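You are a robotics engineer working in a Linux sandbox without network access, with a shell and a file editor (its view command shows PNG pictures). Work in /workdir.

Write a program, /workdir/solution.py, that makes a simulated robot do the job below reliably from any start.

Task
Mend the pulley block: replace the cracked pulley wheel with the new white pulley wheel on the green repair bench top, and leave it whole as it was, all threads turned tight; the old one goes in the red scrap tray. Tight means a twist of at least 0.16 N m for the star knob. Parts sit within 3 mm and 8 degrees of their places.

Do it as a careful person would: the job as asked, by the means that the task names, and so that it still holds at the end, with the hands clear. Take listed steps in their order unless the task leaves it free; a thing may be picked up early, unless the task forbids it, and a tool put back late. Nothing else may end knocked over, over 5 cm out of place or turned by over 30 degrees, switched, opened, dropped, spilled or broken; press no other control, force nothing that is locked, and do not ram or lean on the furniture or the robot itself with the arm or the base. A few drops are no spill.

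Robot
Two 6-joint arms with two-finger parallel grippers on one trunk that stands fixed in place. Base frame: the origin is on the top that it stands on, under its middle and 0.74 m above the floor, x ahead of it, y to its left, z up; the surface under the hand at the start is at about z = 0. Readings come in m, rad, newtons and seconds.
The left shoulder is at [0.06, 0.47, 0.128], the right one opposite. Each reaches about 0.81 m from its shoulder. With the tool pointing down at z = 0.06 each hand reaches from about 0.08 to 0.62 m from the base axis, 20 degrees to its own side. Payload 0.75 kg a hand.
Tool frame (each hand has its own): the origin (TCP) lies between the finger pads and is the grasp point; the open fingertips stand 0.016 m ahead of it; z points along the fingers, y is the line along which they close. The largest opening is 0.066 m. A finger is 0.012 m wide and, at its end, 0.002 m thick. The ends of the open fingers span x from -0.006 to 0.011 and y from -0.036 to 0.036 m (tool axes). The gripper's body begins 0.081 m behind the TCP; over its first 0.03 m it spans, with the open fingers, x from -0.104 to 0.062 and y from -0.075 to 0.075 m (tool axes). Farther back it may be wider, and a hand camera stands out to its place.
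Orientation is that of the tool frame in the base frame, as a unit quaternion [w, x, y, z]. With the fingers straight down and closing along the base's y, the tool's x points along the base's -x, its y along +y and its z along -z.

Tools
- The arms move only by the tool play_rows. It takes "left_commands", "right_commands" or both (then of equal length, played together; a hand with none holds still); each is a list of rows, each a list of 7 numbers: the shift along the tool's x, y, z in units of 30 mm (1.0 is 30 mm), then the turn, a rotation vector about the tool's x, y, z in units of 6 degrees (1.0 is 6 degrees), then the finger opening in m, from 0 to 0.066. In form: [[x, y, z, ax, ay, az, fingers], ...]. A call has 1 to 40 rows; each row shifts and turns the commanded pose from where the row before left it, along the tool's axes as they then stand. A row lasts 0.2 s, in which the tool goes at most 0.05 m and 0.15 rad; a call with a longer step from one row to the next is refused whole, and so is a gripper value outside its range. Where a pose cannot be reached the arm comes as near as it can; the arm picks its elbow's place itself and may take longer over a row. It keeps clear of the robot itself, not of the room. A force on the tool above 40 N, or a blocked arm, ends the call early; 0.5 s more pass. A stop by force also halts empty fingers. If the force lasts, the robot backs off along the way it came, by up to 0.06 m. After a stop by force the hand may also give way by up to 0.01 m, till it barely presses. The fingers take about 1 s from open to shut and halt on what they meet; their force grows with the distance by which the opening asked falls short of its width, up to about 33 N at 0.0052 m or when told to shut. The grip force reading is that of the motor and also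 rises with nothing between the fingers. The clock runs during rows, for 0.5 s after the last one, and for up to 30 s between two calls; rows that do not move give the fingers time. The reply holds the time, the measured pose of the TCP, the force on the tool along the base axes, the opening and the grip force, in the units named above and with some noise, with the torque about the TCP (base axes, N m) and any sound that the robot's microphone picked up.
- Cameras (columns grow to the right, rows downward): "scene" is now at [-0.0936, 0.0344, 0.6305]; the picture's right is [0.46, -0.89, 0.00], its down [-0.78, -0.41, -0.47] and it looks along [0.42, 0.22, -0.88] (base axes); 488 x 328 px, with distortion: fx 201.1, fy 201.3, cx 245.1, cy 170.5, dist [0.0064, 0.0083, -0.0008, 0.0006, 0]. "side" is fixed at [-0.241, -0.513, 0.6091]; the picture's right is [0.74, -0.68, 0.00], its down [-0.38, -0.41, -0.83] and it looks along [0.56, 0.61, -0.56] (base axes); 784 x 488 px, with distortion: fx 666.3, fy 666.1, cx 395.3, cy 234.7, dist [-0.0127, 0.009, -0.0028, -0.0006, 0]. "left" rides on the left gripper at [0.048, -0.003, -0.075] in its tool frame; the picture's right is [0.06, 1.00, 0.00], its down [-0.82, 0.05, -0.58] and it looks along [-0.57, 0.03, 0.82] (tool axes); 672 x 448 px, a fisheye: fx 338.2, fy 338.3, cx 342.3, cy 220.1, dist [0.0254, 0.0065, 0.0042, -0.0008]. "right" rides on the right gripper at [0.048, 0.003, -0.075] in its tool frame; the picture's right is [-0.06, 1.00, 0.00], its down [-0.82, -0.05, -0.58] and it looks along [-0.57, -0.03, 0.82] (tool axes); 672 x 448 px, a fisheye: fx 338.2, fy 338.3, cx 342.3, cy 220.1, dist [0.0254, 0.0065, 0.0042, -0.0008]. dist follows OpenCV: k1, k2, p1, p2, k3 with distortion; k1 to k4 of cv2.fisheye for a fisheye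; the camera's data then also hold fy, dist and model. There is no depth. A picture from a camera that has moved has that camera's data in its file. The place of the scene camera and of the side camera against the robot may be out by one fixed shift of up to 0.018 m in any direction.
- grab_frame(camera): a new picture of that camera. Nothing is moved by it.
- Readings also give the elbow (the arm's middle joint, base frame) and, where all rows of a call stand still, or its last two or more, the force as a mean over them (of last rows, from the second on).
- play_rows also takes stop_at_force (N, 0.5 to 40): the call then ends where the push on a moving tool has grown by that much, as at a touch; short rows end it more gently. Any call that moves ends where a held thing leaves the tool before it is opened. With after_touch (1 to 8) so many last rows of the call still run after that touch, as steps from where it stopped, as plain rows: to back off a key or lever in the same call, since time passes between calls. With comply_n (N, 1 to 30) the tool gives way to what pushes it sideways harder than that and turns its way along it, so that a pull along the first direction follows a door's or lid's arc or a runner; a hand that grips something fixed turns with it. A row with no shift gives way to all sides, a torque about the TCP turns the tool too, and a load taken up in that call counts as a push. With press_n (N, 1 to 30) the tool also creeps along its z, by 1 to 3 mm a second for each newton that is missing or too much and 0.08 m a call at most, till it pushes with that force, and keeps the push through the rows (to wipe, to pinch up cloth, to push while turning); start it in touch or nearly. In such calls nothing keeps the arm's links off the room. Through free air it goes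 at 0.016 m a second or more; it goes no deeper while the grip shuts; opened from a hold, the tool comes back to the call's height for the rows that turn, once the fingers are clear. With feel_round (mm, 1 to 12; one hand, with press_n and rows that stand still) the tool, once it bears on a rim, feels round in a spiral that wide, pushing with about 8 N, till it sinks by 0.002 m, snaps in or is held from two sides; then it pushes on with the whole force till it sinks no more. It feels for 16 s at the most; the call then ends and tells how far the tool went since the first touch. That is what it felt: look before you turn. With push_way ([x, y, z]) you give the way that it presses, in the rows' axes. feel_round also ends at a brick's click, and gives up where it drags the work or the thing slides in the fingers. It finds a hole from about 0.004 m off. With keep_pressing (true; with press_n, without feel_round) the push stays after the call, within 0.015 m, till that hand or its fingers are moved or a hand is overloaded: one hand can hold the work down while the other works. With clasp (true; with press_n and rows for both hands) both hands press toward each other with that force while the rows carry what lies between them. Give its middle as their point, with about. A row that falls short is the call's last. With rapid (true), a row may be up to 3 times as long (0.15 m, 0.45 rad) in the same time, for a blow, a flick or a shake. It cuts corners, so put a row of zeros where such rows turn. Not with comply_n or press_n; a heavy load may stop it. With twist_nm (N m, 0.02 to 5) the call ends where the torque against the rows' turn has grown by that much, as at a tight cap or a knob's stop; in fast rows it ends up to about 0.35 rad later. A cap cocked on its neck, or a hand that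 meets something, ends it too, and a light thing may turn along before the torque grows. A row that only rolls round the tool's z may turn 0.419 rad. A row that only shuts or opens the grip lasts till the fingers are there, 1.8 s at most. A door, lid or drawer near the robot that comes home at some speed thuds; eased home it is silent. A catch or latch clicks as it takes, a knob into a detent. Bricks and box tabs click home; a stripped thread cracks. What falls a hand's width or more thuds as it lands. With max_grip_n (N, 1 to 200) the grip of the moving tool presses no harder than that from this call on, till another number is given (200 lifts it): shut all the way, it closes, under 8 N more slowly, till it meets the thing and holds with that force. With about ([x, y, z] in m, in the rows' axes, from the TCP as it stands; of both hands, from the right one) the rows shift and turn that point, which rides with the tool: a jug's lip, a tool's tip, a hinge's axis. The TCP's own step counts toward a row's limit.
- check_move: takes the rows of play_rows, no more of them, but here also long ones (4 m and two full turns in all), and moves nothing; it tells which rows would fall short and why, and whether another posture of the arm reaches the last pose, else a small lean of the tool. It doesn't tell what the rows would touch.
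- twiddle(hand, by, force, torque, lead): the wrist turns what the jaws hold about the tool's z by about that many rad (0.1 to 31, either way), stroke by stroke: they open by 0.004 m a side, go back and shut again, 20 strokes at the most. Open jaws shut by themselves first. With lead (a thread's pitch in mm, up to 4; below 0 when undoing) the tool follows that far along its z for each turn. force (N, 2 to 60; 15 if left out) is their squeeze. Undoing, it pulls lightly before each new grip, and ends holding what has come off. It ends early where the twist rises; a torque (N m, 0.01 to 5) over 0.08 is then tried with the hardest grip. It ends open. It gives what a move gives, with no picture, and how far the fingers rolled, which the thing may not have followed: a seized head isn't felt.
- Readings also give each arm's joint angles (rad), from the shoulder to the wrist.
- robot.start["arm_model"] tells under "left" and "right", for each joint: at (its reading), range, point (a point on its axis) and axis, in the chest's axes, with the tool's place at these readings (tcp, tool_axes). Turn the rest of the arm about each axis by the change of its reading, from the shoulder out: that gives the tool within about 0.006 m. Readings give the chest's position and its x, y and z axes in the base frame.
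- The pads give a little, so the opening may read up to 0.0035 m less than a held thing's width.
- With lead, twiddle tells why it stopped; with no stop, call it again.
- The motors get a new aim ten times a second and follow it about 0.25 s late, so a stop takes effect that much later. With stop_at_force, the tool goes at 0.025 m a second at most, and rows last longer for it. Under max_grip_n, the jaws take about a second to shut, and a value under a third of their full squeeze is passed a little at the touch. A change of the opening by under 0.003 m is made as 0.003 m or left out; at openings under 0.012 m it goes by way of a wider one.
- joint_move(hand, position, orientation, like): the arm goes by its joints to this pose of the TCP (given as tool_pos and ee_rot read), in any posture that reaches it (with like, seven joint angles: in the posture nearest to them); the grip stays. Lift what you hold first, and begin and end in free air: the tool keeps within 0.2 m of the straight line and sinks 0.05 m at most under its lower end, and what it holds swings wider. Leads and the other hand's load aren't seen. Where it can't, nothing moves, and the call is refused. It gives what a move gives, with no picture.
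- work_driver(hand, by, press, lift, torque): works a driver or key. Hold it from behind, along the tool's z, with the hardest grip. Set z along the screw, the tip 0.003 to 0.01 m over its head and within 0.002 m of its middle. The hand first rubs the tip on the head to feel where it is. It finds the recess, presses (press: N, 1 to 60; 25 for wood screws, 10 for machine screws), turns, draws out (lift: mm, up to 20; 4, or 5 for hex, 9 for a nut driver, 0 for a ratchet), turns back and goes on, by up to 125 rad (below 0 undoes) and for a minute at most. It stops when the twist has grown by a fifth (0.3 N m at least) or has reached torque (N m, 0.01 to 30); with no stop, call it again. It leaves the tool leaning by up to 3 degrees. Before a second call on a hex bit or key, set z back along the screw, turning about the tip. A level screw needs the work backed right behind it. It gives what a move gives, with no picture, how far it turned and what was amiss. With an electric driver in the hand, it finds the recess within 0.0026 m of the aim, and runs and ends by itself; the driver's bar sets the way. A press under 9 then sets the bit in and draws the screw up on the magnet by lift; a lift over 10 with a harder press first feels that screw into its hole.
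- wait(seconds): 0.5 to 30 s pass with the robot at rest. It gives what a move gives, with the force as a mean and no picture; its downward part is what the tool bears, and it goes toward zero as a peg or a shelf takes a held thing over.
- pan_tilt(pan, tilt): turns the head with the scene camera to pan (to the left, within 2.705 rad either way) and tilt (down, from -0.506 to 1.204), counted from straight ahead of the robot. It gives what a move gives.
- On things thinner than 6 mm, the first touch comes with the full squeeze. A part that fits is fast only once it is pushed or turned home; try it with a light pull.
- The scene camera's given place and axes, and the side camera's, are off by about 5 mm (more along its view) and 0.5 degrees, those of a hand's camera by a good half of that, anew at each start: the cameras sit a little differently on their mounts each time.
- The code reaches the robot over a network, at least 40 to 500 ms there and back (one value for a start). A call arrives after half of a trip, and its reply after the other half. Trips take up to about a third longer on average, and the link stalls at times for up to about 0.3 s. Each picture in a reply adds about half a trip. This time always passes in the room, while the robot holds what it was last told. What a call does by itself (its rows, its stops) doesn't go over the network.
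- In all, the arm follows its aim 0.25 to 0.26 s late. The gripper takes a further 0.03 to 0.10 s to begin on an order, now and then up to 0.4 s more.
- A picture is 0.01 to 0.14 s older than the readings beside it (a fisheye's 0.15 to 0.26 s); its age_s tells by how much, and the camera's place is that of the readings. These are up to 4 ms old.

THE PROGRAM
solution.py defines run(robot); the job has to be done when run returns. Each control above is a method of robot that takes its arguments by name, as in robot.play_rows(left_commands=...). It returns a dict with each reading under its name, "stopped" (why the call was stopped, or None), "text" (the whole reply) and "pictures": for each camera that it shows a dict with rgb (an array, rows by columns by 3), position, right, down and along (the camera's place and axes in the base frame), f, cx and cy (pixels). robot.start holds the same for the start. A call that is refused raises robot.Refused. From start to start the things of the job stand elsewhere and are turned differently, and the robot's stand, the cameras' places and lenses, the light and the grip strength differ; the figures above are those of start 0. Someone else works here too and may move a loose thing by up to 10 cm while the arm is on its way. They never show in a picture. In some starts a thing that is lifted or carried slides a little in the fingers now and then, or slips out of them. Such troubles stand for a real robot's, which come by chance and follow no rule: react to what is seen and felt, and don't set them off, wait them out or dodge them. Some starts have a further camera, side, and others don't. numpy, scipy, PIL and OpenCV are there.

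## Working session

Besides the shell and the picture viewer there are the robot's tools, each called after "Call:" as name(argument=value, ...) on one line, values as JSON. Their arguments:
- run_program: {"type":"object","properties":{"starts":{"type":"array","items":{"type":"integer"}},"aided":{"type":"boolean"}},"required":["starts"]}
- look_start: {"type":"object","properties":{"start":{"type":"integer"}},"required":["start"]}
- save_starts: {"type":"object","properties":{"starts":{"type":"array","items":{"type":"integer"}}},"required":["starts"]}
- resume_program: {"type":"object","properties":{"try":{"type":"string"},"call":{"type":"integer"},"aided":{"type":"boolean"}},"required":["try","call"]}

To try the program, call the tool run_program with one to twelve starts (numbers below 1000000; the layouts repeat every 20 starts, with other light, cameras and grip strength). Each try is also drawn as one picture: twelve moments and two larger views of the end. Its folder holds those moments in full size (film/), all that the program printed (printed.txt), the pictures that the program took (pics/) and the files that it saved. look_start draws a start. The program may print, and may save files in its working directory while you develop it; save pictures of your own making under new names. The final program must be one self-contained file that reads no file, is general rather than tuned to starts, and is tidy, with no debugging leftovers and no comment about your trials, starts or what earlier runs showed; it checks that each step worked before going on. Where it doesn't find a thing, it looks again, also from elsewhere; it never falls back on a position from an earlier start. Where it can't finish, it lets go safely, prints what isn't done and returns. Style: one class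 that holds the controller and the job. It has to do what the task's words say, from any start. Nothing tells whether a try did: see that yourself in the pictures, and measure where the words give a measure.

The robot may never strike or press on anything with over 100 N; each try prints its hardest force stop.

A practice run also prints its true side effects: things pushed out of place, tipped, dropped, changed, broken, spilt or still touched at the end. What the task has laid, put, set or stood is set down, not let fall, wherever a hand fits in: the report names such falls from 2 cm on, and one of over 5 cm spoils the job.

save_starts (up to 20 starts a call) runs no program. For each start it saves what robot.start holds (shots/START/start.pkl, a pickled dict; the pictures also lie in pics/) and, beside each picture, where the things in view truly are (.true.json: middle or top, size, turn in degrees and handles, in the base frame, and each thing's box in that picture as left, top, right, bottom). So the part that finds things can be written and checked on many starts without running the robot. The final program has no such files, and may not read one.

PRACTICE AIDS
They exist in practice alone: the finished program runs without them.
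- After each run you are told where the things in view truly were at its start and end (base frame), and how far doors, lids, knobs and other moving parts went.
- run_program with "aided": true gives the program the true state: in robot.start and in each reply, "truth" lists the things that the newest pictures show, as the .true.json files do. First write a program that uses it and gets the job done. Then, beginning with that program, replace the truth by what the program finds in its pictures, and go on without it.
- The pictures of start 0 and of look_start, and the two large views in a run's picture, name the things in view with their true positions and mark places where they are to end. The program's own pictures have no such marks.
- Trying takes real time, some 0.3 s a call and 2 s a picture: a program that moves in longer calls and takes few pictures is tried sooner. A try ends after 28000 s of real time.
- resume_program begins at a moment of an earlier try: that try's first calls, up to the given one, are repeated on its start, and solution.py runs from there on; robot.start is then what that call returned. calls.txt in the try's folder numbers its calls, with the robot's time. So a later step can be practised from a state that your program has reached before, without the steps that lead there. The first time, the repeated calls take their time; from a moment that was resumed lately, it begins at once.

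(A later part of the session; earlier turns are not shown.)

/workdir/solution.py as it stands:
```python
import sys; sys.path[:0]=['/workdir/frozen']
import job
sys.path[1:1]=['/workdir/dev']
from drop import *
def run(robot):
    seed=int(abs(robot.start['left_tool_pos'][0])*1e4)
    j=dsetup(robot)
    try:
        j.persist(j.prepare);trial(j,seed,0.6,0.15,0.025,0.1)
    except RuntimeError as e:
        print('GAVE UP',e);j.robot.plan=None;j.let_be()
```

```bash
cd /workdir && sed -n 1180,1540p job.py
```

```text
        return all(self.posture(arm, T) is not None for T in poses)

    def clearance(self, arm, T, points):
        if not arm.held:
            return hand_clearance(T, arm.opening, points)
        sunk = raised(stood_up(T @ arm.held.in_hand, arm.held.kind), 0.005 - slack(arm.held))
        return min(hand_clearance(T, arm.width, points), part_clearance(sunk, arm.held.kind, points))

    def travel(self, arm, goal):
        """Takes the hand, pointing down, over all that stands in the way to the goal."""
        start, points = self.tool(arm), self.obstacles()
        if not self.can_reach(arm, goal):
            raise RuntimeError(f'a place is out of reach of the {arm.name} arm')
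        swing = self.bearing(arm, goal) - self.bearing(arm, start)
        spin = arm.roll_sign * (self.facing(arm, start, arm.q[5])[5] - self.facing(arm, goal)[5])
        way = goal[:3, 3] - start[:3, 3]
        count = int(np.ceil(max(norm(way[:2]) / 0.022, abs(swing + spin) / 0.11, 1)))
        path = []
        for share in np.arange(count + 1) / count:
            T = pose(start[:3, 3] + share * way)
            T = downward(T[:3, 3], heading(start) + self.bearing(arm, T) - self.bearing(arm, start) + share * spin)
            T[2, 3] = max(T[2, 3], TIP + 0.04)
            while T[2, 3] < 0.14 and self.clearance(arm, raised(T, -0.005), points) < 0.012:
                T[2, 3] += 0.005
            path.append(T)
        heights = maximum_filter1d([T[2, 3] for T in path], 3)
        self.move(arm, *(self.drawn_in(arm, raised(T, z - T[2, 3]), 0.598) for T, z in zip(path, heights)), goal)

    def rest(self, arm):
        """Takes an arm out of the way, to its own side."""
        place = apply(self.base(arm), arm.pivots[0] * [1, 1, 0] + [0.2, -0.08 * arm.side, 0.2])
        if norm(self.tool(arm)[:3, 3] - place) > 0.03:
            self.travel(arm, downward(place, heading(self.base(arm)) - arm.side * np.pi / 4))

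    def call_on(self, arm):
        for other in self.arms.values():
            if other is not arm:
                self.rest(other)

    def learn_arm(self, arm):
        """Calibrates an arm from views of the block."""
        self.call_on(arm)
        self.see_fingers(arm, balanced(self.robot.start['pictures'][arm.name]))
        s, along = arm.side, -arm.side * np.pi / 2
        views = [((0, 0.09, 0.18), 0), ((-0.09, 0.03, 0.15), 1.57), ((0, 0.16, 0.1), 0), ((0.03, 0.09, 0.15), -0.6),
                 ((0, 0, 0.135), 0), ((-0.05, 0.1, 0.2), 0.6), ((-0.03, 0.14, 0.14), 0.3), ((0.02, 0.05, 0.18), -0.3)]
        for (x, y, z), turn in views:
            self.travel(arm, self.drawn_in(arm, downward((x, s * y, z), along + s * turn), 0.57))
            pic = self.snap(arm)
            self.see_fingers(arm, pic)
            if self.see_block(arm, pic):
                self.see_wheels(arm, pic)
            if len(arm.views) >= 5 and arm.finger_views:
                return
        raise RuntimeError(f'the {arm.name} hand did not get a good sight of the block')

    def grasps(self, arm, kind, T):
        """The hand's reachable poses on a part that stands at T, the best first."""
        grip, options = GRIPS[kind], []
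        points = self.obstacles(without=[part for part in self.parts.values() if part.T is T])
        for turn in np.arange(0, 2 * np.pi - 0.01, grip.symmetry):
            G = T @ pose(turn=(0, 0, turn)) @ grip.tool
            q = self.posture(arm, raised(G, 0.04))
            if q is not None and self.can_reach(arm, G):
                options.append((min(hand_clearance(G, grip.opening, points), 0.02) - 0.003 * abs(q[5]), G))
        return [G for _, G in sorted(options, key=lambda option: -option[0])]

    def over_seat(self, arm, part):
        """The hand's pose on a part in its seat, with the fingers across the block."""
        seat = self.parts['plate'].T @ part.seat
        return downward(seat[:3, 3], heading(seat) - (arm.side + 1) * np.pi / 2) @ np.diag([-1.0, 1, -1, 1])

    def free_spot(self, part, arms):
        """A pose near the block where these arms can put a part down and take it again."""
        kept = [tops(placed(p.spot, SHAPES[p.kind])) for p in self.parts.values()
                if p.spot is not None and p is not part]
        kept += [tops(placed(T, SHAPES['wheel'])) for T in self.exchange if len(arms) == 1]
        gone = [p for p in self.parts.values() if p is part or p.seated and p.kind == 'knob' != part.kind]
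        points, grip = np.vstack([self.obstacles(without=gone), *kept]), GRIPS[part.kind]
        spans = np.array([norm((self.spots - apply(self.base(arm), arm.pivots[0]))[:, :2], axis=1) for arm in arms])
        order = norm(self.spots - (0 if part.spot is None else part.spot[:3, 3]), axis=1).argsort()
        spots = self.spots[order[((spans > 0.2) & (spans < 0.545))[:, order].all(0)]]
        turns = np.radians([-90, -45, 0, -135])
        for room, far in ((0.025, 0.26), (0.014, 0.28), (0.01, 0.5)):
            for spot in spots[norm(spots, axis=1) < far]:
                near = points[abs(points - spot)[:, :2].max(1) < 0.16]
                poses = [next((T for T in (pose(spot, (0, 0, arm.side * turn)) for turn in turns)
                               if part_clearance(T, part.kind, near) > 1.6 * room
                               and hand_clearance(T @ grip.tool, grip.opening, near) > room
                               and self.can_reach(arm, T @ grip.tool)), None) for arm in arms]
                if all(T is not None for T in poses):
                    return poses[0]
        raise RuntimeError('there is no room on the bench')

    # ---- stray parts ----

    def search(self, part):
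        """Finds a part that is not where it was thought to be, and sees that it stands where it can be taken."""
        if part.lost and part.kind != 'tray' and norm((part.T - part.seat)[:2, 3]) < 0.03 and self.fell_home(part):
            return
        for _ in range(5):
            part.lost = True
            arm, upright = self.find(part)
            if part.kind == 'tray' or upright and self.has_room(part, self.grasps(arm, part.kind, part.T)):
                part.lost = False
                return
            self.bring_out(arm, part)
        raise RuntimeError(f'the {part.label} does not come to stand on the bench')

    def bring_out(self, arm, part):
        """Gets a part out into the open from where it lies; it has to be sought again after that."""
        part.lost = True
        self.call_on(arm)
        G, room = self.stray_grasp(arm, part)
        if room < 0.002 and part.kind != 'knob' and stood_up(part.T, part.kind)[2, 3] < 0.007:
            self.drag_out(arm, part)
        else:
            self.pick_stray(arm, part, G)
            self.tip_out(arm)

    def nearer_arm(self, place):
        return min(self.arms.values(), key=lambda arm: self.stretch(arm, downward(place, 0)) - 0.1 * (arm is self.main))

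    def with_clues(self, view, part):
        """Notes for each pixel whether it speaks for a part (1), against it (-1) or tells nothing (0): the robot
        hides it, or what was there before may have the part's colour too."""
        rows, columns = view.hidden.shape
        guises, eye = GUISES[MATERIALS[FACES[part.kind].material]], view.camera[:3, 3]
        grid = np.mgrid[1:rows:3, 1:columns:3][::-1]
        view.solids = self.solids([part]) + self.columns()
        view.rays = rays(view.pic, grid.reshape(2, -1).T) @ view.camera[:3, :3].T
        view.depth, who = cast(view.solids, eye, view.rays)
        cluttered = on_map(widened(~self.bare, 5), eye + view.rays * view.depth[:, None])

        def unexplained(colours):
            alike = np.array([bool(GUISES[MATERIALS[s.material]] & colours) for s in view.solids])
            doubtful = np.where(who < 0, cluttered, alike[who]).reshape(grid.shape[1:])
            doubtful = cv2.resize(doubtful.astype(np.uint8), (columns, rows))
            return taken_for(view.pic['tint'], colours) & ~widened(doubtful, 7)

        own, telling = taken_for(view.pic['tint'], guises), unexplained(guises)
        if part.kind == 'spacer':
            telling |= widened(own, 13) & unexplained(SHEEN)
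        against = opened(~own & ~telling, 31 if FACES[part.kind].hole else 1)
        view.clues = (1.0 * opened(telling, 3 if view.pic['model'] == 'fisheye' else 1) - against) * ~view.hidden
        return view

    def look_round(self, part, place):
        """Views of a place from up to three sides."""
        arm, points, views = self.nearer_arm(place), self.obstacles(), []
        self.call_on(arm)
        arm.opening = arm.opening if arm.held else OPEN
        for yaw in self.bearing(arm, pose(place)) + np.array([-1.2, 0, 1.2]) * np.sign(self.rolled(arm) or 1):
            for z in (0.125, 0.15, 0.19):
                T = self.drawn_in(arm, downward((*place[:2], z), yaw) @ pose((0.045, 0, 0)), 0.58)
                if self.can_reach(arm, T) and self.clearance(arm, raised(T, -0.015), points) > 0.012:
                    self.travel(arm, T)
                    views.append(self.with_clues(self.look(arm, part), part))
                    break
        return views

    def lookouts(self, part):
        """Views in which to seek a part: from where it was, from the head, then from all round the block."""
        yield part.T[:3, 3], self.look_round(part, part.T[:3, 3]), 0.25
        self.call_on(None)
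        yield np.zeros(3), [self.with_clues(self.overview(0, 1.1, self.world), part)], 0.45
        for place in np.array([(0, 0, 0), (0.08, 0.2, 0), (-0.1, 0.2, 0), (-0.1, -0.15, 0), (0.08, -0.15, 0)]):
            yield place, self.look_round(part, place), 0.25

    def find(self, part):
        """Finds the pose in which a part lies; gives the arm that has seen it, and whether it is upright."""
        for centre, views, half in self.lookouts(part):
            for place in likely_places(views, part.kind, centre, half, self.bare) if views else []:
                close = views
                if norm((place - centre)[:2]) > 0.03 or len(views) < 2:
                    close = self.look_round(part, place)
                for spot in likely_places(close, part.kind, place, 0.04, self.bare) if len(close) > 1 else []:
                    T, overlap = lying_pose(close, part.kind, spot)
                    sure = overlap > 0.65
                    upright = self.upright_pose(part, T, close, sure) if overlap > 0.45 else None
                    if upright is not None or sure:
                        part.T = T if upright is None else upright
                        return self.nearer_arm(centre if close is views else place), upright is not None
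        raise RuntimeError(f'the {part.label} is nowhere to be seen')

    def upright_pose(self, part, T, views, sure):
        """The pose in which a part stands if the edges near its silhouette's pose T are an upright one's, or None."""
        upright = stood_up(T, part.kind)
        upright[2, 3] = support(self.solids([part]), upright[:3, 3])
        fits = [self.fit_part(view, part, upright, 0.008) for view in views]
        level = sure and part.kind != 'knob' and T[2, 2] > 0.97 and abs(T[2, 3] - upright[2, 3]) < 0.005
        if np.median([share for _, share in fits]) < (0.45 if level else 0.62):
            return None
        return max(fits, key=lambda fit: fit[1])[0]

    def has_room(self, part, grasps):
        """Whether an upright part stands on the bench, with room for the hand in one of these grasps."""
        points = self.obstacles([part])
        return part.T[2, 3] < 0.007 and any(hand_clearance(G, GRIPS[part.kind].opening, points) > 0.001 for G in grasps)

    def stray_grasp(self, arm, part):
        """The hand's pose on a part however it lies, leaning clear of things and so that the part can be stood up,
        and the room that the hand has there."""
        centre, axis = apply(part.T, middle(part.kind)), part.T[:3, 2]
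        floor, points = stood_up(part.T, part.kind)[2, 3], self.obstacles()
        points = points[(norm((points - centre)[:, :2], axis=1) > 0.009) & (points[:, 2] > floor + 0.003)]
        way, count = (part.T[:3, 0], 2) if part.kind == 'cover' else (axis, 24)
        options = []
        for yaw in np.arctan2(way[1], way[0]) + np.arange(count) * 2 * np.pi / count:
            for lean in np.linspace(-LEAN, LEAN, 5):
                G = downward(centre, yaw) @ pose(turn=(0, lean, 0)) @ pose((-PAD_X, 0, -0.006))
                G = raised(G, max(floor + 0.002 - lowest(placed(G, FINGERTIPS)), 0))
                if self.can_reach(arm, G, raised(G, 0.05)):
                    askew = np.arccos(np.clip(-axis @ G[:3, 2], -1, 0.76)) + 0.2 * abs(lean) + 2 * abs(axis @ G[:3, 1])
                    room = min(hand_clearance(raised(G, z), GRIPS[part.kind].opening, points) for z in (0, 0.02))
                    options.append(((room > 0.002) + min(room, 0.004 + room / 4, 0.007) - 0.003 * askew, G, room))
        if not options:
            raise RuntimeError(f'the {part.label} is out of reach')
        return max(options, key=lambda option: option[0])[1:]

    def pick_stray(self, arm, part, G):
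        arm.opening = min(GRIPS[part.kind].opening + 0.004, OPEN)
        self.travel(arm, raised(G, 0.05))
        self.lower_round(arm, part, G)
        if self.grip(arm, 0) < 0.006:
            raise RuntimeError(f'the fingers did not close on the {part.label}')
        part.in_hand = inv(self.tool(arm)) @ part.T
        arm.held, arm.hold = part, 0.01
        self.move(arm, raised(G, 0.045), step=0.008)

    def drag_out(self, arm, part):
        """Draws a part that the fingers cannot get round into the open, with the shut fingertips on its top."""
        points, level, angles = self.obstacles(), stood_up(part.T, part.kind), np.arange(24) * np.pi / 12
        way = max(0.04 * np.c_[np.cos(angles), np.sin(angles), 0 * angles], key=lambda way: sum(
            min(part_clearance(pose(share * way) @ level, part.kind, points), 0.03) for share in (0.1, 0.3, 0.6, 1)))
        top = apply(part.T, middle(part.kind)) + (0, 0, middle(part.kind)[2])
        hands = [downward(top, yaw) @ pose((-PAD_X, 0, -TIP)) for yaw in angles]
        hands = [G for G in hands if self.can_reach(arm, raised(G, 0.04), pose(way) @ raised(G, 0.04))]
        if not hands:
            raise RuntimeError(f'the {part.label} is out of reach')
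        G, arm.opening = max(hands, key=lambda G: hand_clearance(G, 0, points)), 0.0
        self.travel(arm, raised(G, 0.04))
        self.move(arm, raised(G, 0.002), step=0.012, stop_at_force=22)
        self.move(arm, raised(G, -0.004), pose(way) @ raised(G, -0.004), step=0.005, learn=False)
        part.T = pose(way) @ part.T
        self.move(arm, pose(way) @ raised(G, 0.04), step=0.012)

    def tip_out(self, arm):
        """Puts a stray part down on open bench, as nearly upright as the hand can lean."""
        part, points = arm.held, self.obstacles()
        spans = norm((self.spots - apply(self.base(arm), arm.pivots[0]))[:, :2], axis=1)
        spots = self.spots[(spans > 0.28) & (spans < 0.47)]
        room = KDTree(points[:, :2]).query(spots[:, :2])[0]
        for spot in spots[(0.1 * norm(spots, axis=1) - room.clip(0, 0.13)).argsort()]:
            hands = [tipped(part, spot, yaw) for yaw in np.arange(12) * np.pi / 6]
            hands = [G for G in hands if self.can_reach(arm, G, raised(G, 0.05))]
            if hands:
                break
        else:
            raise RuntimeError('there is no room on the bench')
        G = max(hands, key=lambda G: min(self.clearance(arm, G, points), hand_clearance(G, OPEN, points), 0.03)
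                - 0.003 * abs(self.posture(arm, G)[5]))
        self.call_on(arm)
        self.travel(arm, raised(G, 0.05))
        self.move(arm, raised(G, 0.008), step=0.012)
        self.move(arm, G, step=0.004, learn=False)
        part.T, arm.held = pose(spot), None
        self.grip(arm, min(arm.width + 0.02, OPEN))
        self.move(arm, raised(G, 0.05), step=0.012)

    def fell_home(self, part):
        """Whether a part that slipped over its axle is now on that axle."""
        view = self.visit(self.main, part)
        part.thread = 0.0
        return self.is_seated(view, part)

    # ---- handling ----

    def reaches(self, arm, part):
        if part.seated:
            return self.stretch(arm, downward(part.T[:3, 3] * [1, 1, 0] + [0, 0, 0.13], 0)) < 0.585
        return bool(self.grasps(arm, 'cracked' if part.kind == 'tray' else part.kind, part.T))

    def resting(self, part):
        """A part's pose on its axle; a knob stands as high as its thread is undone."""
        undone = THREAD - np.clip(part.thread, 0, THREAD) if part.kind == 'knob' else 0
        return raised(self.parts['plate'].T @ part.seat, undone * LEAD)

    def lose(self, arm):
        part = arm.held
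        part.T, part.lost, arm.held = self.where(part), True, None
        self.plate_seen_by = None
        return part

    def lower_round(self, arm, part, G):
        """Brings the open fingers down round a part from just above it."""
        self.settle(arm, raised(G, FACES[part.kind].z1 + TIP + 0.01 - GRIPS[part.kind].tool[2, 3]), 0.0015, 0.004)
        self.move(arm, raised(G, 0.001), step=0.012, stop_at_force=22)
        self.settle(arm, G, 0.0012, 0.0011)
        if self.tool(arm)[2, 3] > G[2, 3] + 0.003:
            raise RuntimeError(f'the fingers did not get down round the {part.label}')

    def take(self, arm, part, G):
        self.lower_round(arm, part, G)
        self.close_on(arm, part)

    def close_on(self, arm, part):
        if abs(self.grip(arm, 0) - GRIPS[part.kind].width) > 0.003:
            raise RuntimeError(f'the fingers did not close on the {part.label}')
        x, _, z = apply(inv(self.tool(arm)), part.T[:3, 3])
        part.in_hand, part.seated = pose((x, 0, z)) @ np.diag([-1.0, 1, -1, 1]), False
        arm.held, arm.hold = part, GRIPS[part.kind].width

    def let_go(self, arm, floor):
        """Opens the fingers and draws them up clear of the part, which stands at this height."""
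        part = arm.held
        T = self.where(part)
        part.T, arm.held = pose((*T[:2, 3], floor), (0, 0, heading(T))), None
        self.play(arm, [self.poised(arm, self.tool(arm))], still=0)
        self.grip(arm, GRIPS[part.kind].opening)
        self.rise(arm, max(floor + FACES[part.kind].z1, AXLE_TOP if part.seated else 0.032))

    def rise(self, arm, top):
        """Lifts the fingertips, and what they hold, straight up to above this height."""
        foot = self.where(arm.held)[2, 3] + 0.006 - slack(arm.held) if arm.held else self.tool(arm)[2, 3] - TIP
        if foot < top + 0.011:
            self.move(arm, raised(self.tool(arm), top + 0.012 - foot), step=0.006 if arm.held else 0.012)

    def hand_for(self, arm, T):
        """The tool's pose that brings the held part to T."""
        return T @ inv(arm.held.in_hand)

    def set_down(self, arm, T):
        """Lowers the held part until it stands at T."""
        goal = self.hand_for(arm, T)
        error = self.move(arm, raised(goal, 0.005), step=0.008, learn=False)[2]
        for depth in (0.0015, 0.003, 0.005):
            if error < -0.004:
                break
            error = self.move(arm, raised(goal, -depth), step=0.004, learn=False)[2]
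            if error < -0.001:
                break
        if self.where(arm.held)[2, 3] > T[2, 3] + 0.003:
            self.see_held(arm)
        if self.where(arm.held)[2, 3] > T[2, 3] + 0.004:
            raise RuntimeError(f'the {arm.held.label} did not come all the way down')

    def park(self, arm, *takers):
        """Puts the held part on the bench, within reach of these other arms too."""
        part = arm.held
        self.call_on(arm)
        for _ in range(5):
            T = self.free_spot(part, [arm, *takers])
            self.travel(arm, raised(T, 0.04) @ GRIPS[part.kind].tool)
            if self.is_bare(self.see_held(arm), part, T):
                break
        else:
            raise RuntimeError(f'no bare place was found for the {part.label}')
        self.set_down(arm, T)
        self.let_go(arm, 0)
        part.spot = None
```

```bash
cd /workdir && sed -n 1540,1891p job.py
```

```text
        part.spot = None
        if not self.locate(arm, part):
            self.search(part)

    def fetch(self, arm, part):
        """Picks a part up from the bench."""
        for _ in range(5):
            options, before = self.grasps(arm, part.kind, part.T), part.T
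            if not options:
                raise RuntimeError(f'the {part.label} is out of reach of the {arm.name} arm')
            self.call_on(arm)
            arm.opening = GRIPS[part.kind].opening
            self.travel(arm, raised(options[0], 0.04))
            if not self.locate(arm, part):
                self.search(part)
                continue
            G = pose(part.T[:3, 3] - before[:3, 3]) @ options[0]
            G = self.lined_up(part, G) if part.kind in YAW_SEARCH else G
            if norm(part.T[:3, 3] - before[:3, 3]) < 0.012 and self.has_room(part, [G]):
                return self.take(arm, part, G)
            options = self.grasps(arm, part.kind, part.T)
            if options and not self.has_room(part, options):
                self.bring_out(arm, part)
                self.search(part)
        raise RuntimeError(f'the {part.label} does not stay in one place')

    @staticmethod
    def lined_up(part, G):
        """The grasp on a part whose heading is nearest to that of G."""
        grip = GRIPS[part.kind]
        steps = np.round((heading(G) - heading(part.T)) / grip.symmetry)
        return part.T @ pose(turn=(0, 0, steps * grip.symmetry)) @ grip.tool

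    def above_seat(self, arm, part, top):
        """Takes the open hand over a part's seat, the fingertips above this height; gives the grasp there."""
        self.call_on(arm)
        arm.opening = GRIPS[part.kind].opening
        G = self.over_seat(arm, part) @ GRIPS[part.kind].tool
        self.travel(arm, raised(G, top + TIP + 0.012 - G[2, 3]))
        return G

    def visit(self, arm, part):
        """Looks at the axle of a part from above."""
        self.above_seat(arm, part, AXLE_TOP + 0.025 * part.lost)
        return self.see_plate(arm)

    def take_off(self, arm, part):
        """Takes a part off its axle."""
        if part.kind == 'knob':
            self.unscrew(arm, part)
        else:
            self.visit(arm, part)
            part.T = self.resting(part)
            self.take(arm, part, self.over_seat(arm, part) @ GRIPS[part.kind].tool)
        self.plate_seen_by = None
        self.rise(arm, AXLE_TOP)

    def get(self, arm, part):
        """Gets a part into this hand, by way of the other hand and the bench if it is out of reach."""
        other = self.helper if arm is self.main else self.main
        if not (part.seated or self.reaches(arm, part) or self.reaches(other, part)):
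            self.search(part)
        if not self.reaches(arm, part):
            (self.take_off if part.seated else self.fetch)(other, part)
            self.park(other, arm)
        (self.take_off if part.seated else self.fetch)(arm, part)

    def thread_on(self, arm, T, nudge):
        """Brings the held part over the axle's end, in line with its seat T, and lowers it by a few millimetres."""
        over = pose((*nudge, AXLE_TOP - T[2, 3])) @ T
        self.rise(arm, AXLE_TOP - 0.004)
        self.settle(arm, self.hand_for(arm, raised(over, 0.004 + slack(arm.held))), 0.0025, 0.005)
        self.see_held(arm)
        self.settle(arm, self.hand_for(arm, raised(over, 0.004)), 0.0006, 0.002)
        for depth in (0.002, 0.005, 0.0065):
            error = self.move(arm, self.hand_for(arm, raised(over, -depth)), step=0.003, learn=False)[2]
            if depth + error > 0.004 or error < -0.003:
                break

    def fit(self, arm):
        """Puts the held part on its axle."""
        part, T = arm.held, self.over_seat(arm, arm.held)
        self.travel(arm, self.hand_for(arm, raised(T, AXLE_TOP + 0.007 + slack(part) - T[2, 3])))
        self.plate_seen_by = None
        for nudge in NUDGES:
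            self.thread_on(arm, T, nudge)
            self.see_held(arm)
            if self.where(part)[2, 3] < AXLE_TOP - 0.0028:
                break
        else:
            raise RuntimeError(f'the {part.label} did not go on its axle')
        self.set_down(arm, pose((*nudge / 2, 0)) @ T)
        part.seated = True
        self.let_go(arm, T[2, 3])
        if not self.is_seated(self.see_plate(arm), part):
            raise RuntimeError(f'the {part.label} is not seen in its place')

    # ---- knobs ----

    @staticmethod
    def rolled(arm):
        """How far the wrist is rolled, clockwise from above."""
        return arm.roll_sign * arm.q[5]

    def roll(self, arm, angle, start=None, **options):
        """Rolls the tool clockwise from above; before that, the fingers move and the command goes to this start."""
        count = int(np.ceil(abs(angle) / 0.41))
        rows = [arm.command] if abs(arm.width - arm.opening) > 0.01 and not arm.held else []
        rows += [] if start is None else [start]
        start = rows[-1] if rows else arm.command
        rows += [start @ pose(turn=(0, 0, angle * (k + 1) / count)) for k in range(count)]
        return self.play(arm, rows, **options)

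    def reach_knob(self, arm, part):
        """Lowers the open fingers round a knob on its axle."""
        part.T = pose(self.resting(part)[:3, 3], (0, 0, heading(part.T)))
        G = self.above_seat(arm, part, part.T[2, 3] + FACES['knob'].z1)
        if not self.locate(arm, part):
            part.seated, part.lost = False, True
            raise RuntimeError('a knob is not seen on its axle')
        self.lower_round(arm, part, self.lined_up(part, G))

    def wind_back(self, arm, part, way):
        """Lets go of a knob and rolls back by whole lobes, to where a stroke in this direction begins."""
        arm.opening = GRIPS['knob'].opening
        part.T = raised(part.T, self.resting(part)[2, 3] - part.T[2, 3])
        here, G = self.tool(arm), downward((part.T @ GRIPS['knob'].tool)[:3, 3], heading(self.tool(arm)))
        start = self.poised(arm, raised(G, np.clip(1.5 * (G[2, 3] - here[2, 3]), -0.004, 0.004)))
        self.roll(arm, -way * LOBE * np.floor((way * self.rolled(arm) + STROKE / 2 + 0.17) / LOBE), start, still=0)

    def stroke(self, arm, part, angle, **options):
        """Grips a knob and turns it; tells whether it turned all the way."""
        arm.opening, before = 0 if arm.held else 0.028, self.rolled(arm)
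        free = self.roll(arm, angle, still=1, max_grip_n=20 if arm.held else 15, **options)
        if arm.width < GRIPS['knob'].width - 0.003:
            raise RuntimeError('the fingers missed a knob')
        part.thread += self.rolled(arm) - before
        return free

    def is_fast(self, arm):
        """Whether the held knob resists a light pull."""
        level = self.tool(arm)
        friction = 150 * np.ptp(self.leads(arm, level)[:, 1])
        for pull in (0.005, 0.008, 0.011):
            risen = pull - self.move(arm, raised(level, pull), step=0.003, learn=False)[2]
            if -self.force(arm) > friction + 3:
                break
            if risen > 0.003:
                return False
        self.move(arm, level, learn=False, still=1)
        return True

    def unscrew(self, arm, part):
        """Undoes a knob and ends holding it; the fingers never open within a little of the thread's end."""
        self.reach_knob(arm, part)
        for _ in range(14):
            if part.thread > 0.7:
                self.wind_back(arm, part, -1)
                angle = STROKE / 2 + self.rolled(arm)
                near_end = -1.5 < part.thread - angle < 0.9 and part.thread > 2
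                self.stroke(arm, part, 1.5 - part.thread if near_end else -angle)
                continue
            part.T = raised(part.T, self.resting(part)[2, 3] - part.T[2, 3])
            self.close_on(arm, part)
            if not self.is_fast(arm):
                return
            part.thread, part.seated, arm.held = 0.5, True, None
            self.wind_back(arm, part, -1)
            self.stroke(arm, part, -np.pi, twist_nm=0.25)
        raise RuntimeError('a knob does not come off')

    def start_thread(self, arm):
        """Sets the held knob on its axle and turns it until its thread has caught."""
        part, T = arm.held, self.over_seat(arm, arm.held)
        self.travel(arm, self.hand_for(arm, raised(T, AXLE_TOP + 0.007 + slack(part) - T[2, 3])))
        self.plate_seen_by = None
        for nudge in NUDGES:
            self.rise(arm, AXLE_TOP - 0.004)
            self.roll(arm, -STROKE / 2 - self.rolled(arm), still=1)
            self.thread_on(arm, pose(T[:3, 3], (0, 0, heading(self.where(part)))), nudge)
            if norm(part.in_hand[:2, 3]) > 0.003 or norm(part.in_hand[:2, 2]) > 0.07 or slack(part) < 0.011:
                raise RuntimeError('a knob sits askew in the fingers')
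            part.thread = 0.0
            if self.stroke(arm, part, STROKE / 2 - self.rolled(arm), twist_nm=0.15) and self.is_fast(arm):
                part.T = pose((*self.where(part)[:2, 3] / 2 + T[:2, 3] / 2, self.resting(part)[2, 3]))
                part.seated, arm.held = True, None
                return
            self.roll(arm, -STROKE / 2 - self.rolled(arm), still=1, twist_nm=0.25)
        raise RuntimeError('the thread of a knob does not catch')

    def tighten(self, arm, part):
        """Runs a knob down, the fingers being round it, and turns it tight in small steps."""
        idle = []
        for _ in range(12):
            self.wind_back(arm, part, 1)
            angle = min(STROKE / 2 - self.rolled(arm), max(THREAD - 1.4 - part.thread, 0.05))
            if self.stroke(arm, part, angle, twist_nm=0.15) and angle > 3:
                idle.append(self.torque(arm))
                continue
            rest = min(np.median(idle), 0.15) if idle else 0.06
            while self.rolled(arm) < STROKE / 2 + 0.25 and part.thread < THREAD + 4 * np.pi:
                self.stroke(arm, part, np.interp(self.torque(arm) - rest, [0.03, 0.06, 0.16], [0.2, 0.07, 0.045]))
                if self.torque(arm) > max(TIGHT, rest + 0.23):
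                    return self.leave_knob(arm, part)
        raise RuntimeError('a knob does not get tight')

    def torque(self, arm):
        """The twist against a clockwise turn of the tool."""
        return self.reply[arm.name + '_ft_torque'][2]

    def leave_knob(self, arm, part):
        """Lets go of a tight knob and sees that it sits on its washer."""
        part.thread = THREAD
        part.T = pose((*part.T[:2, 3], part.seat[2, 3]), (0, 0, heading(self.tool(arm))))
        self.roll(arm, -0.03, still=1)
        self.grip(arm, GRIPS['knob'].opening)
        self.rise(arm, part.T[2, 3] + FACES['knob'].z1)
        if not self.locate(arm, part) or norm(part.T[:3, 3] - part.seat[:3, 3]) > 0.003:
            raise RuntimeError('a knob is not seen in its place')

    # ---- the job ----

    def prepare(self):
        """Finds everything, gets to know both arms and shares out the bench."""
        self.survey()
        ends = [downward((0, end * AXLE_Y, 0.13), 0) for end in (-1, 1)]
        self.main, self.helper = sorted(self.arms.values(), key=lambda arm: max(self.stretch(arm, T) for T in ends))
        self.learn_arm(self.helper)
        self.learn_arm(self.main)
        self.end = max(self.brownness, key=self.brownness.get)
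        if self.brownness[self.end] < 20 + 2 * self.brownness[-self.end]:
            raise RuntimeError('it is not clear which wheel is the cracked one')
        old = self.parts['wheel', self.end]
        old.kind, old.label, self.parts['new wheel'].seat = 'cracked', 'cracked wheel', old.seat
        self.share_bench()

    def share_bench(self):
        """Keeps a place free for passing parts from hand to hand, and one for each part that is laid aside."""
        self.exchange = []
        with suppress(RuntimeError):
            self.exchange = [self.free_spot(self.parts['wheel', self.end], [self.main, self.helper])]
        for name in ('cover', ('knob', -1), ('knob', 1), ('washer', -1), ('washer', 1), ('spacer', self.end)):
            self.parts[name].spot = self.free_spot(self.parts[name], [self.main])

    def lay_aside(self, part):
        if part.spot is not None:
            self.get(self.main, part)
            self.park(self.main)

    def scrap(self, part):
        tray = self.parts['tray']
        arm = max((self.main, self.helper), key=lambda arm: 2 * self.reaches(arm, tray) + self.reaches(arm, part))
        self.get(arm, part)
        for _ in range(4):
            before, options = tray.T, self.grasps(arm, 'cracked', pose(tray.T[:3, 3] * [1, 1, 0] + [0, 0, TRAY_FLOOR]))
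            if not options:
                raise RuntimeError('the tray is out of reach')
            self.call_on(arm)
            self.travel(arm, self.drawn_in(arm, raised(options[0], 0.05) @ pose((0.04, 0, 0)), 0.585))
            if not self.locate(arm, tray, 0.13):
                self.search(tray)
            elif norm(tray.T[:3, 3] - before[:3, 3]) < 0.035:
                break
        else:
            raise RuntimeError('the tray does not stay in one place')
        T = pose((*tray.T[:2, 3], TRAY_FLOOR), (0, 0, heading(options[0])))
        self.settle(arm, self.hand_for(arm, raised(T, 0.042)), 0.003, 0.004)
        self.see_held(arm)
        self.set_down(arm, T)
        self.let_go(arm, TRAY_FLOOR)
        if not self.locate(arm, part) or abs(apply(inv(tray.T), part.T[:3, 3])[:2]).max() > 0.035:
            raise RuntimeError('the cracked wheel is not seen in the tray')

    def put_back(self, part):
        arm = self.main
        if part.seated and part.kind == 'knob' and part.thread > np.pi:
            self.reach_knob(arm, part)
            return self.tighten(arm, part)
        if part.seated and part.kind != 'knob':
            return
        if self.plate_seen_by is not arm and not part.seated:
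            self.visit(arm, part)
        self.get(arm, part)
        if part.kind != 'knob':
            return self.fit(arm)
        self.start_thread(arm)
        self.tighten(arm, part)

    def free_hands(self):
        """Draws both hands clear of what they were at, and puts down what they hold."""
        for arm in self.arms.values():
            if not arm.held:
                self.grip(arm, min(OPEN, max(arm.width + 0.015, 0.036)))
            over_block = (abs(self.tool(arm)[:2, 3]) < [0.07, 0.13]).all()
            self.rise(arm, 0.108 if over_block and not arm.held else AXLE_TOP if over_block else 0.035)
            if arm.held:
                (self.tip_out if arm.held.lost else self.park)(arm)

    def persist(self, step, *part):
        """Does a step; where it goes wrong, gets back to known ground and tries again."""
        for attempt in range(6):
            try:
                if attempt:
                    self.free_hands()
                for missing in [p for p in self.parts.values() if p.lost]:
                    self.search(missing)
                return step(*part)
            except (RuntimeError, self.robot.Refused) as trouble:
                print(f'Trying again, because {trouble}.')
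        raise RuntimeError('that went wrong six times')

    def steps(self):
        far, parts = -self.main.side, self.parts
        outer = [parts[kind, end] for kind in ('knob', 'washer') for end in (far, -far)]
        inner = [parts['cover'], parts['spacer', self.end]]
        return ([('take off', self.lay_aside, part) for part in outer + inner]
                + [('scrap', self.scrap, parts['wheel', self.end])]
                + [('fit', self.put_back, part) for part in [parts['new wheel'], *inner[::-1], *outer[2:], *outer[:2]]])

    def mend(self):
        undone = ['the whole job']
        try:
            self.persist(self.prepare)
            steps = self.steps()
            undone = [f'{verb} the {part.label}' for verb, _, part in steps]
            for _, step, part in steps:
                self.persist(step, part)
                undone.pop(0)
            self.call_on(None)
        except (RuntimeError, self.robot.Refused) as trouble:
            print(f"Stopped, because {trouble}. Not done: {', '.join(undone) or 'moving the arms away'}.")
            self.let_be()

    def let_be(self):
        """Leaves nothing in the hands, and the hands clear; what finds no free place is put down where it is."""
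        with suppress(RuntimeError, self.robot.Refused):
            self.free_hands()
        try:
            for arm in (arm for arm in self.arms.values() if arm.held):
                T = stood_up(self.where(arm.held), arm.held.kind)
                floor = support(self.solids([arm.held]), T[:3, 3])
                with suppress(RuntimeError):
                    self.move(arm, raised(self.tool(arm), floor - T[2, 3]), step=0.008, stop_at_force=15)
                self.lose(arm)
            self.free_hands()
            self.call_on(None)
        except (RuntimeError, self.robot.Refused) as trouble:
            print(f'The hands are not clear, because {trouble}.')


def run(robot):
    PulleyMender(robot).mend()
```

```bash
cd /workdir && cp job.py solution.py && awk 'length>120' solution.py | wc -l && python3 -c "import ast,sys;ast.parse(open('solution.py').read())" && grep -n "open(\|import \|print(" solution.py
```

```text
0
6:from contextlib import suppress
7:from types import SimpleNamespace
9:import cv2
10:import numpy as np
11:from numpy.linalg import inv, norm, solve
12:from scipy.ndimage import distance_transform_edt, gaussian_filter1d, maximum_filter1d
13:from scipy.spatial import KDTree
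14:from scipy.spatial.transform import Rotation
1848:                print(f'Trying again, because {trouble}.')
1870:            print(f"Stopped, because {trouble}. Not done: {', '.join(undone) or 'moving the arms away'}.")
1887:            print(f'The hands are not clear, because {trouble}.')
```

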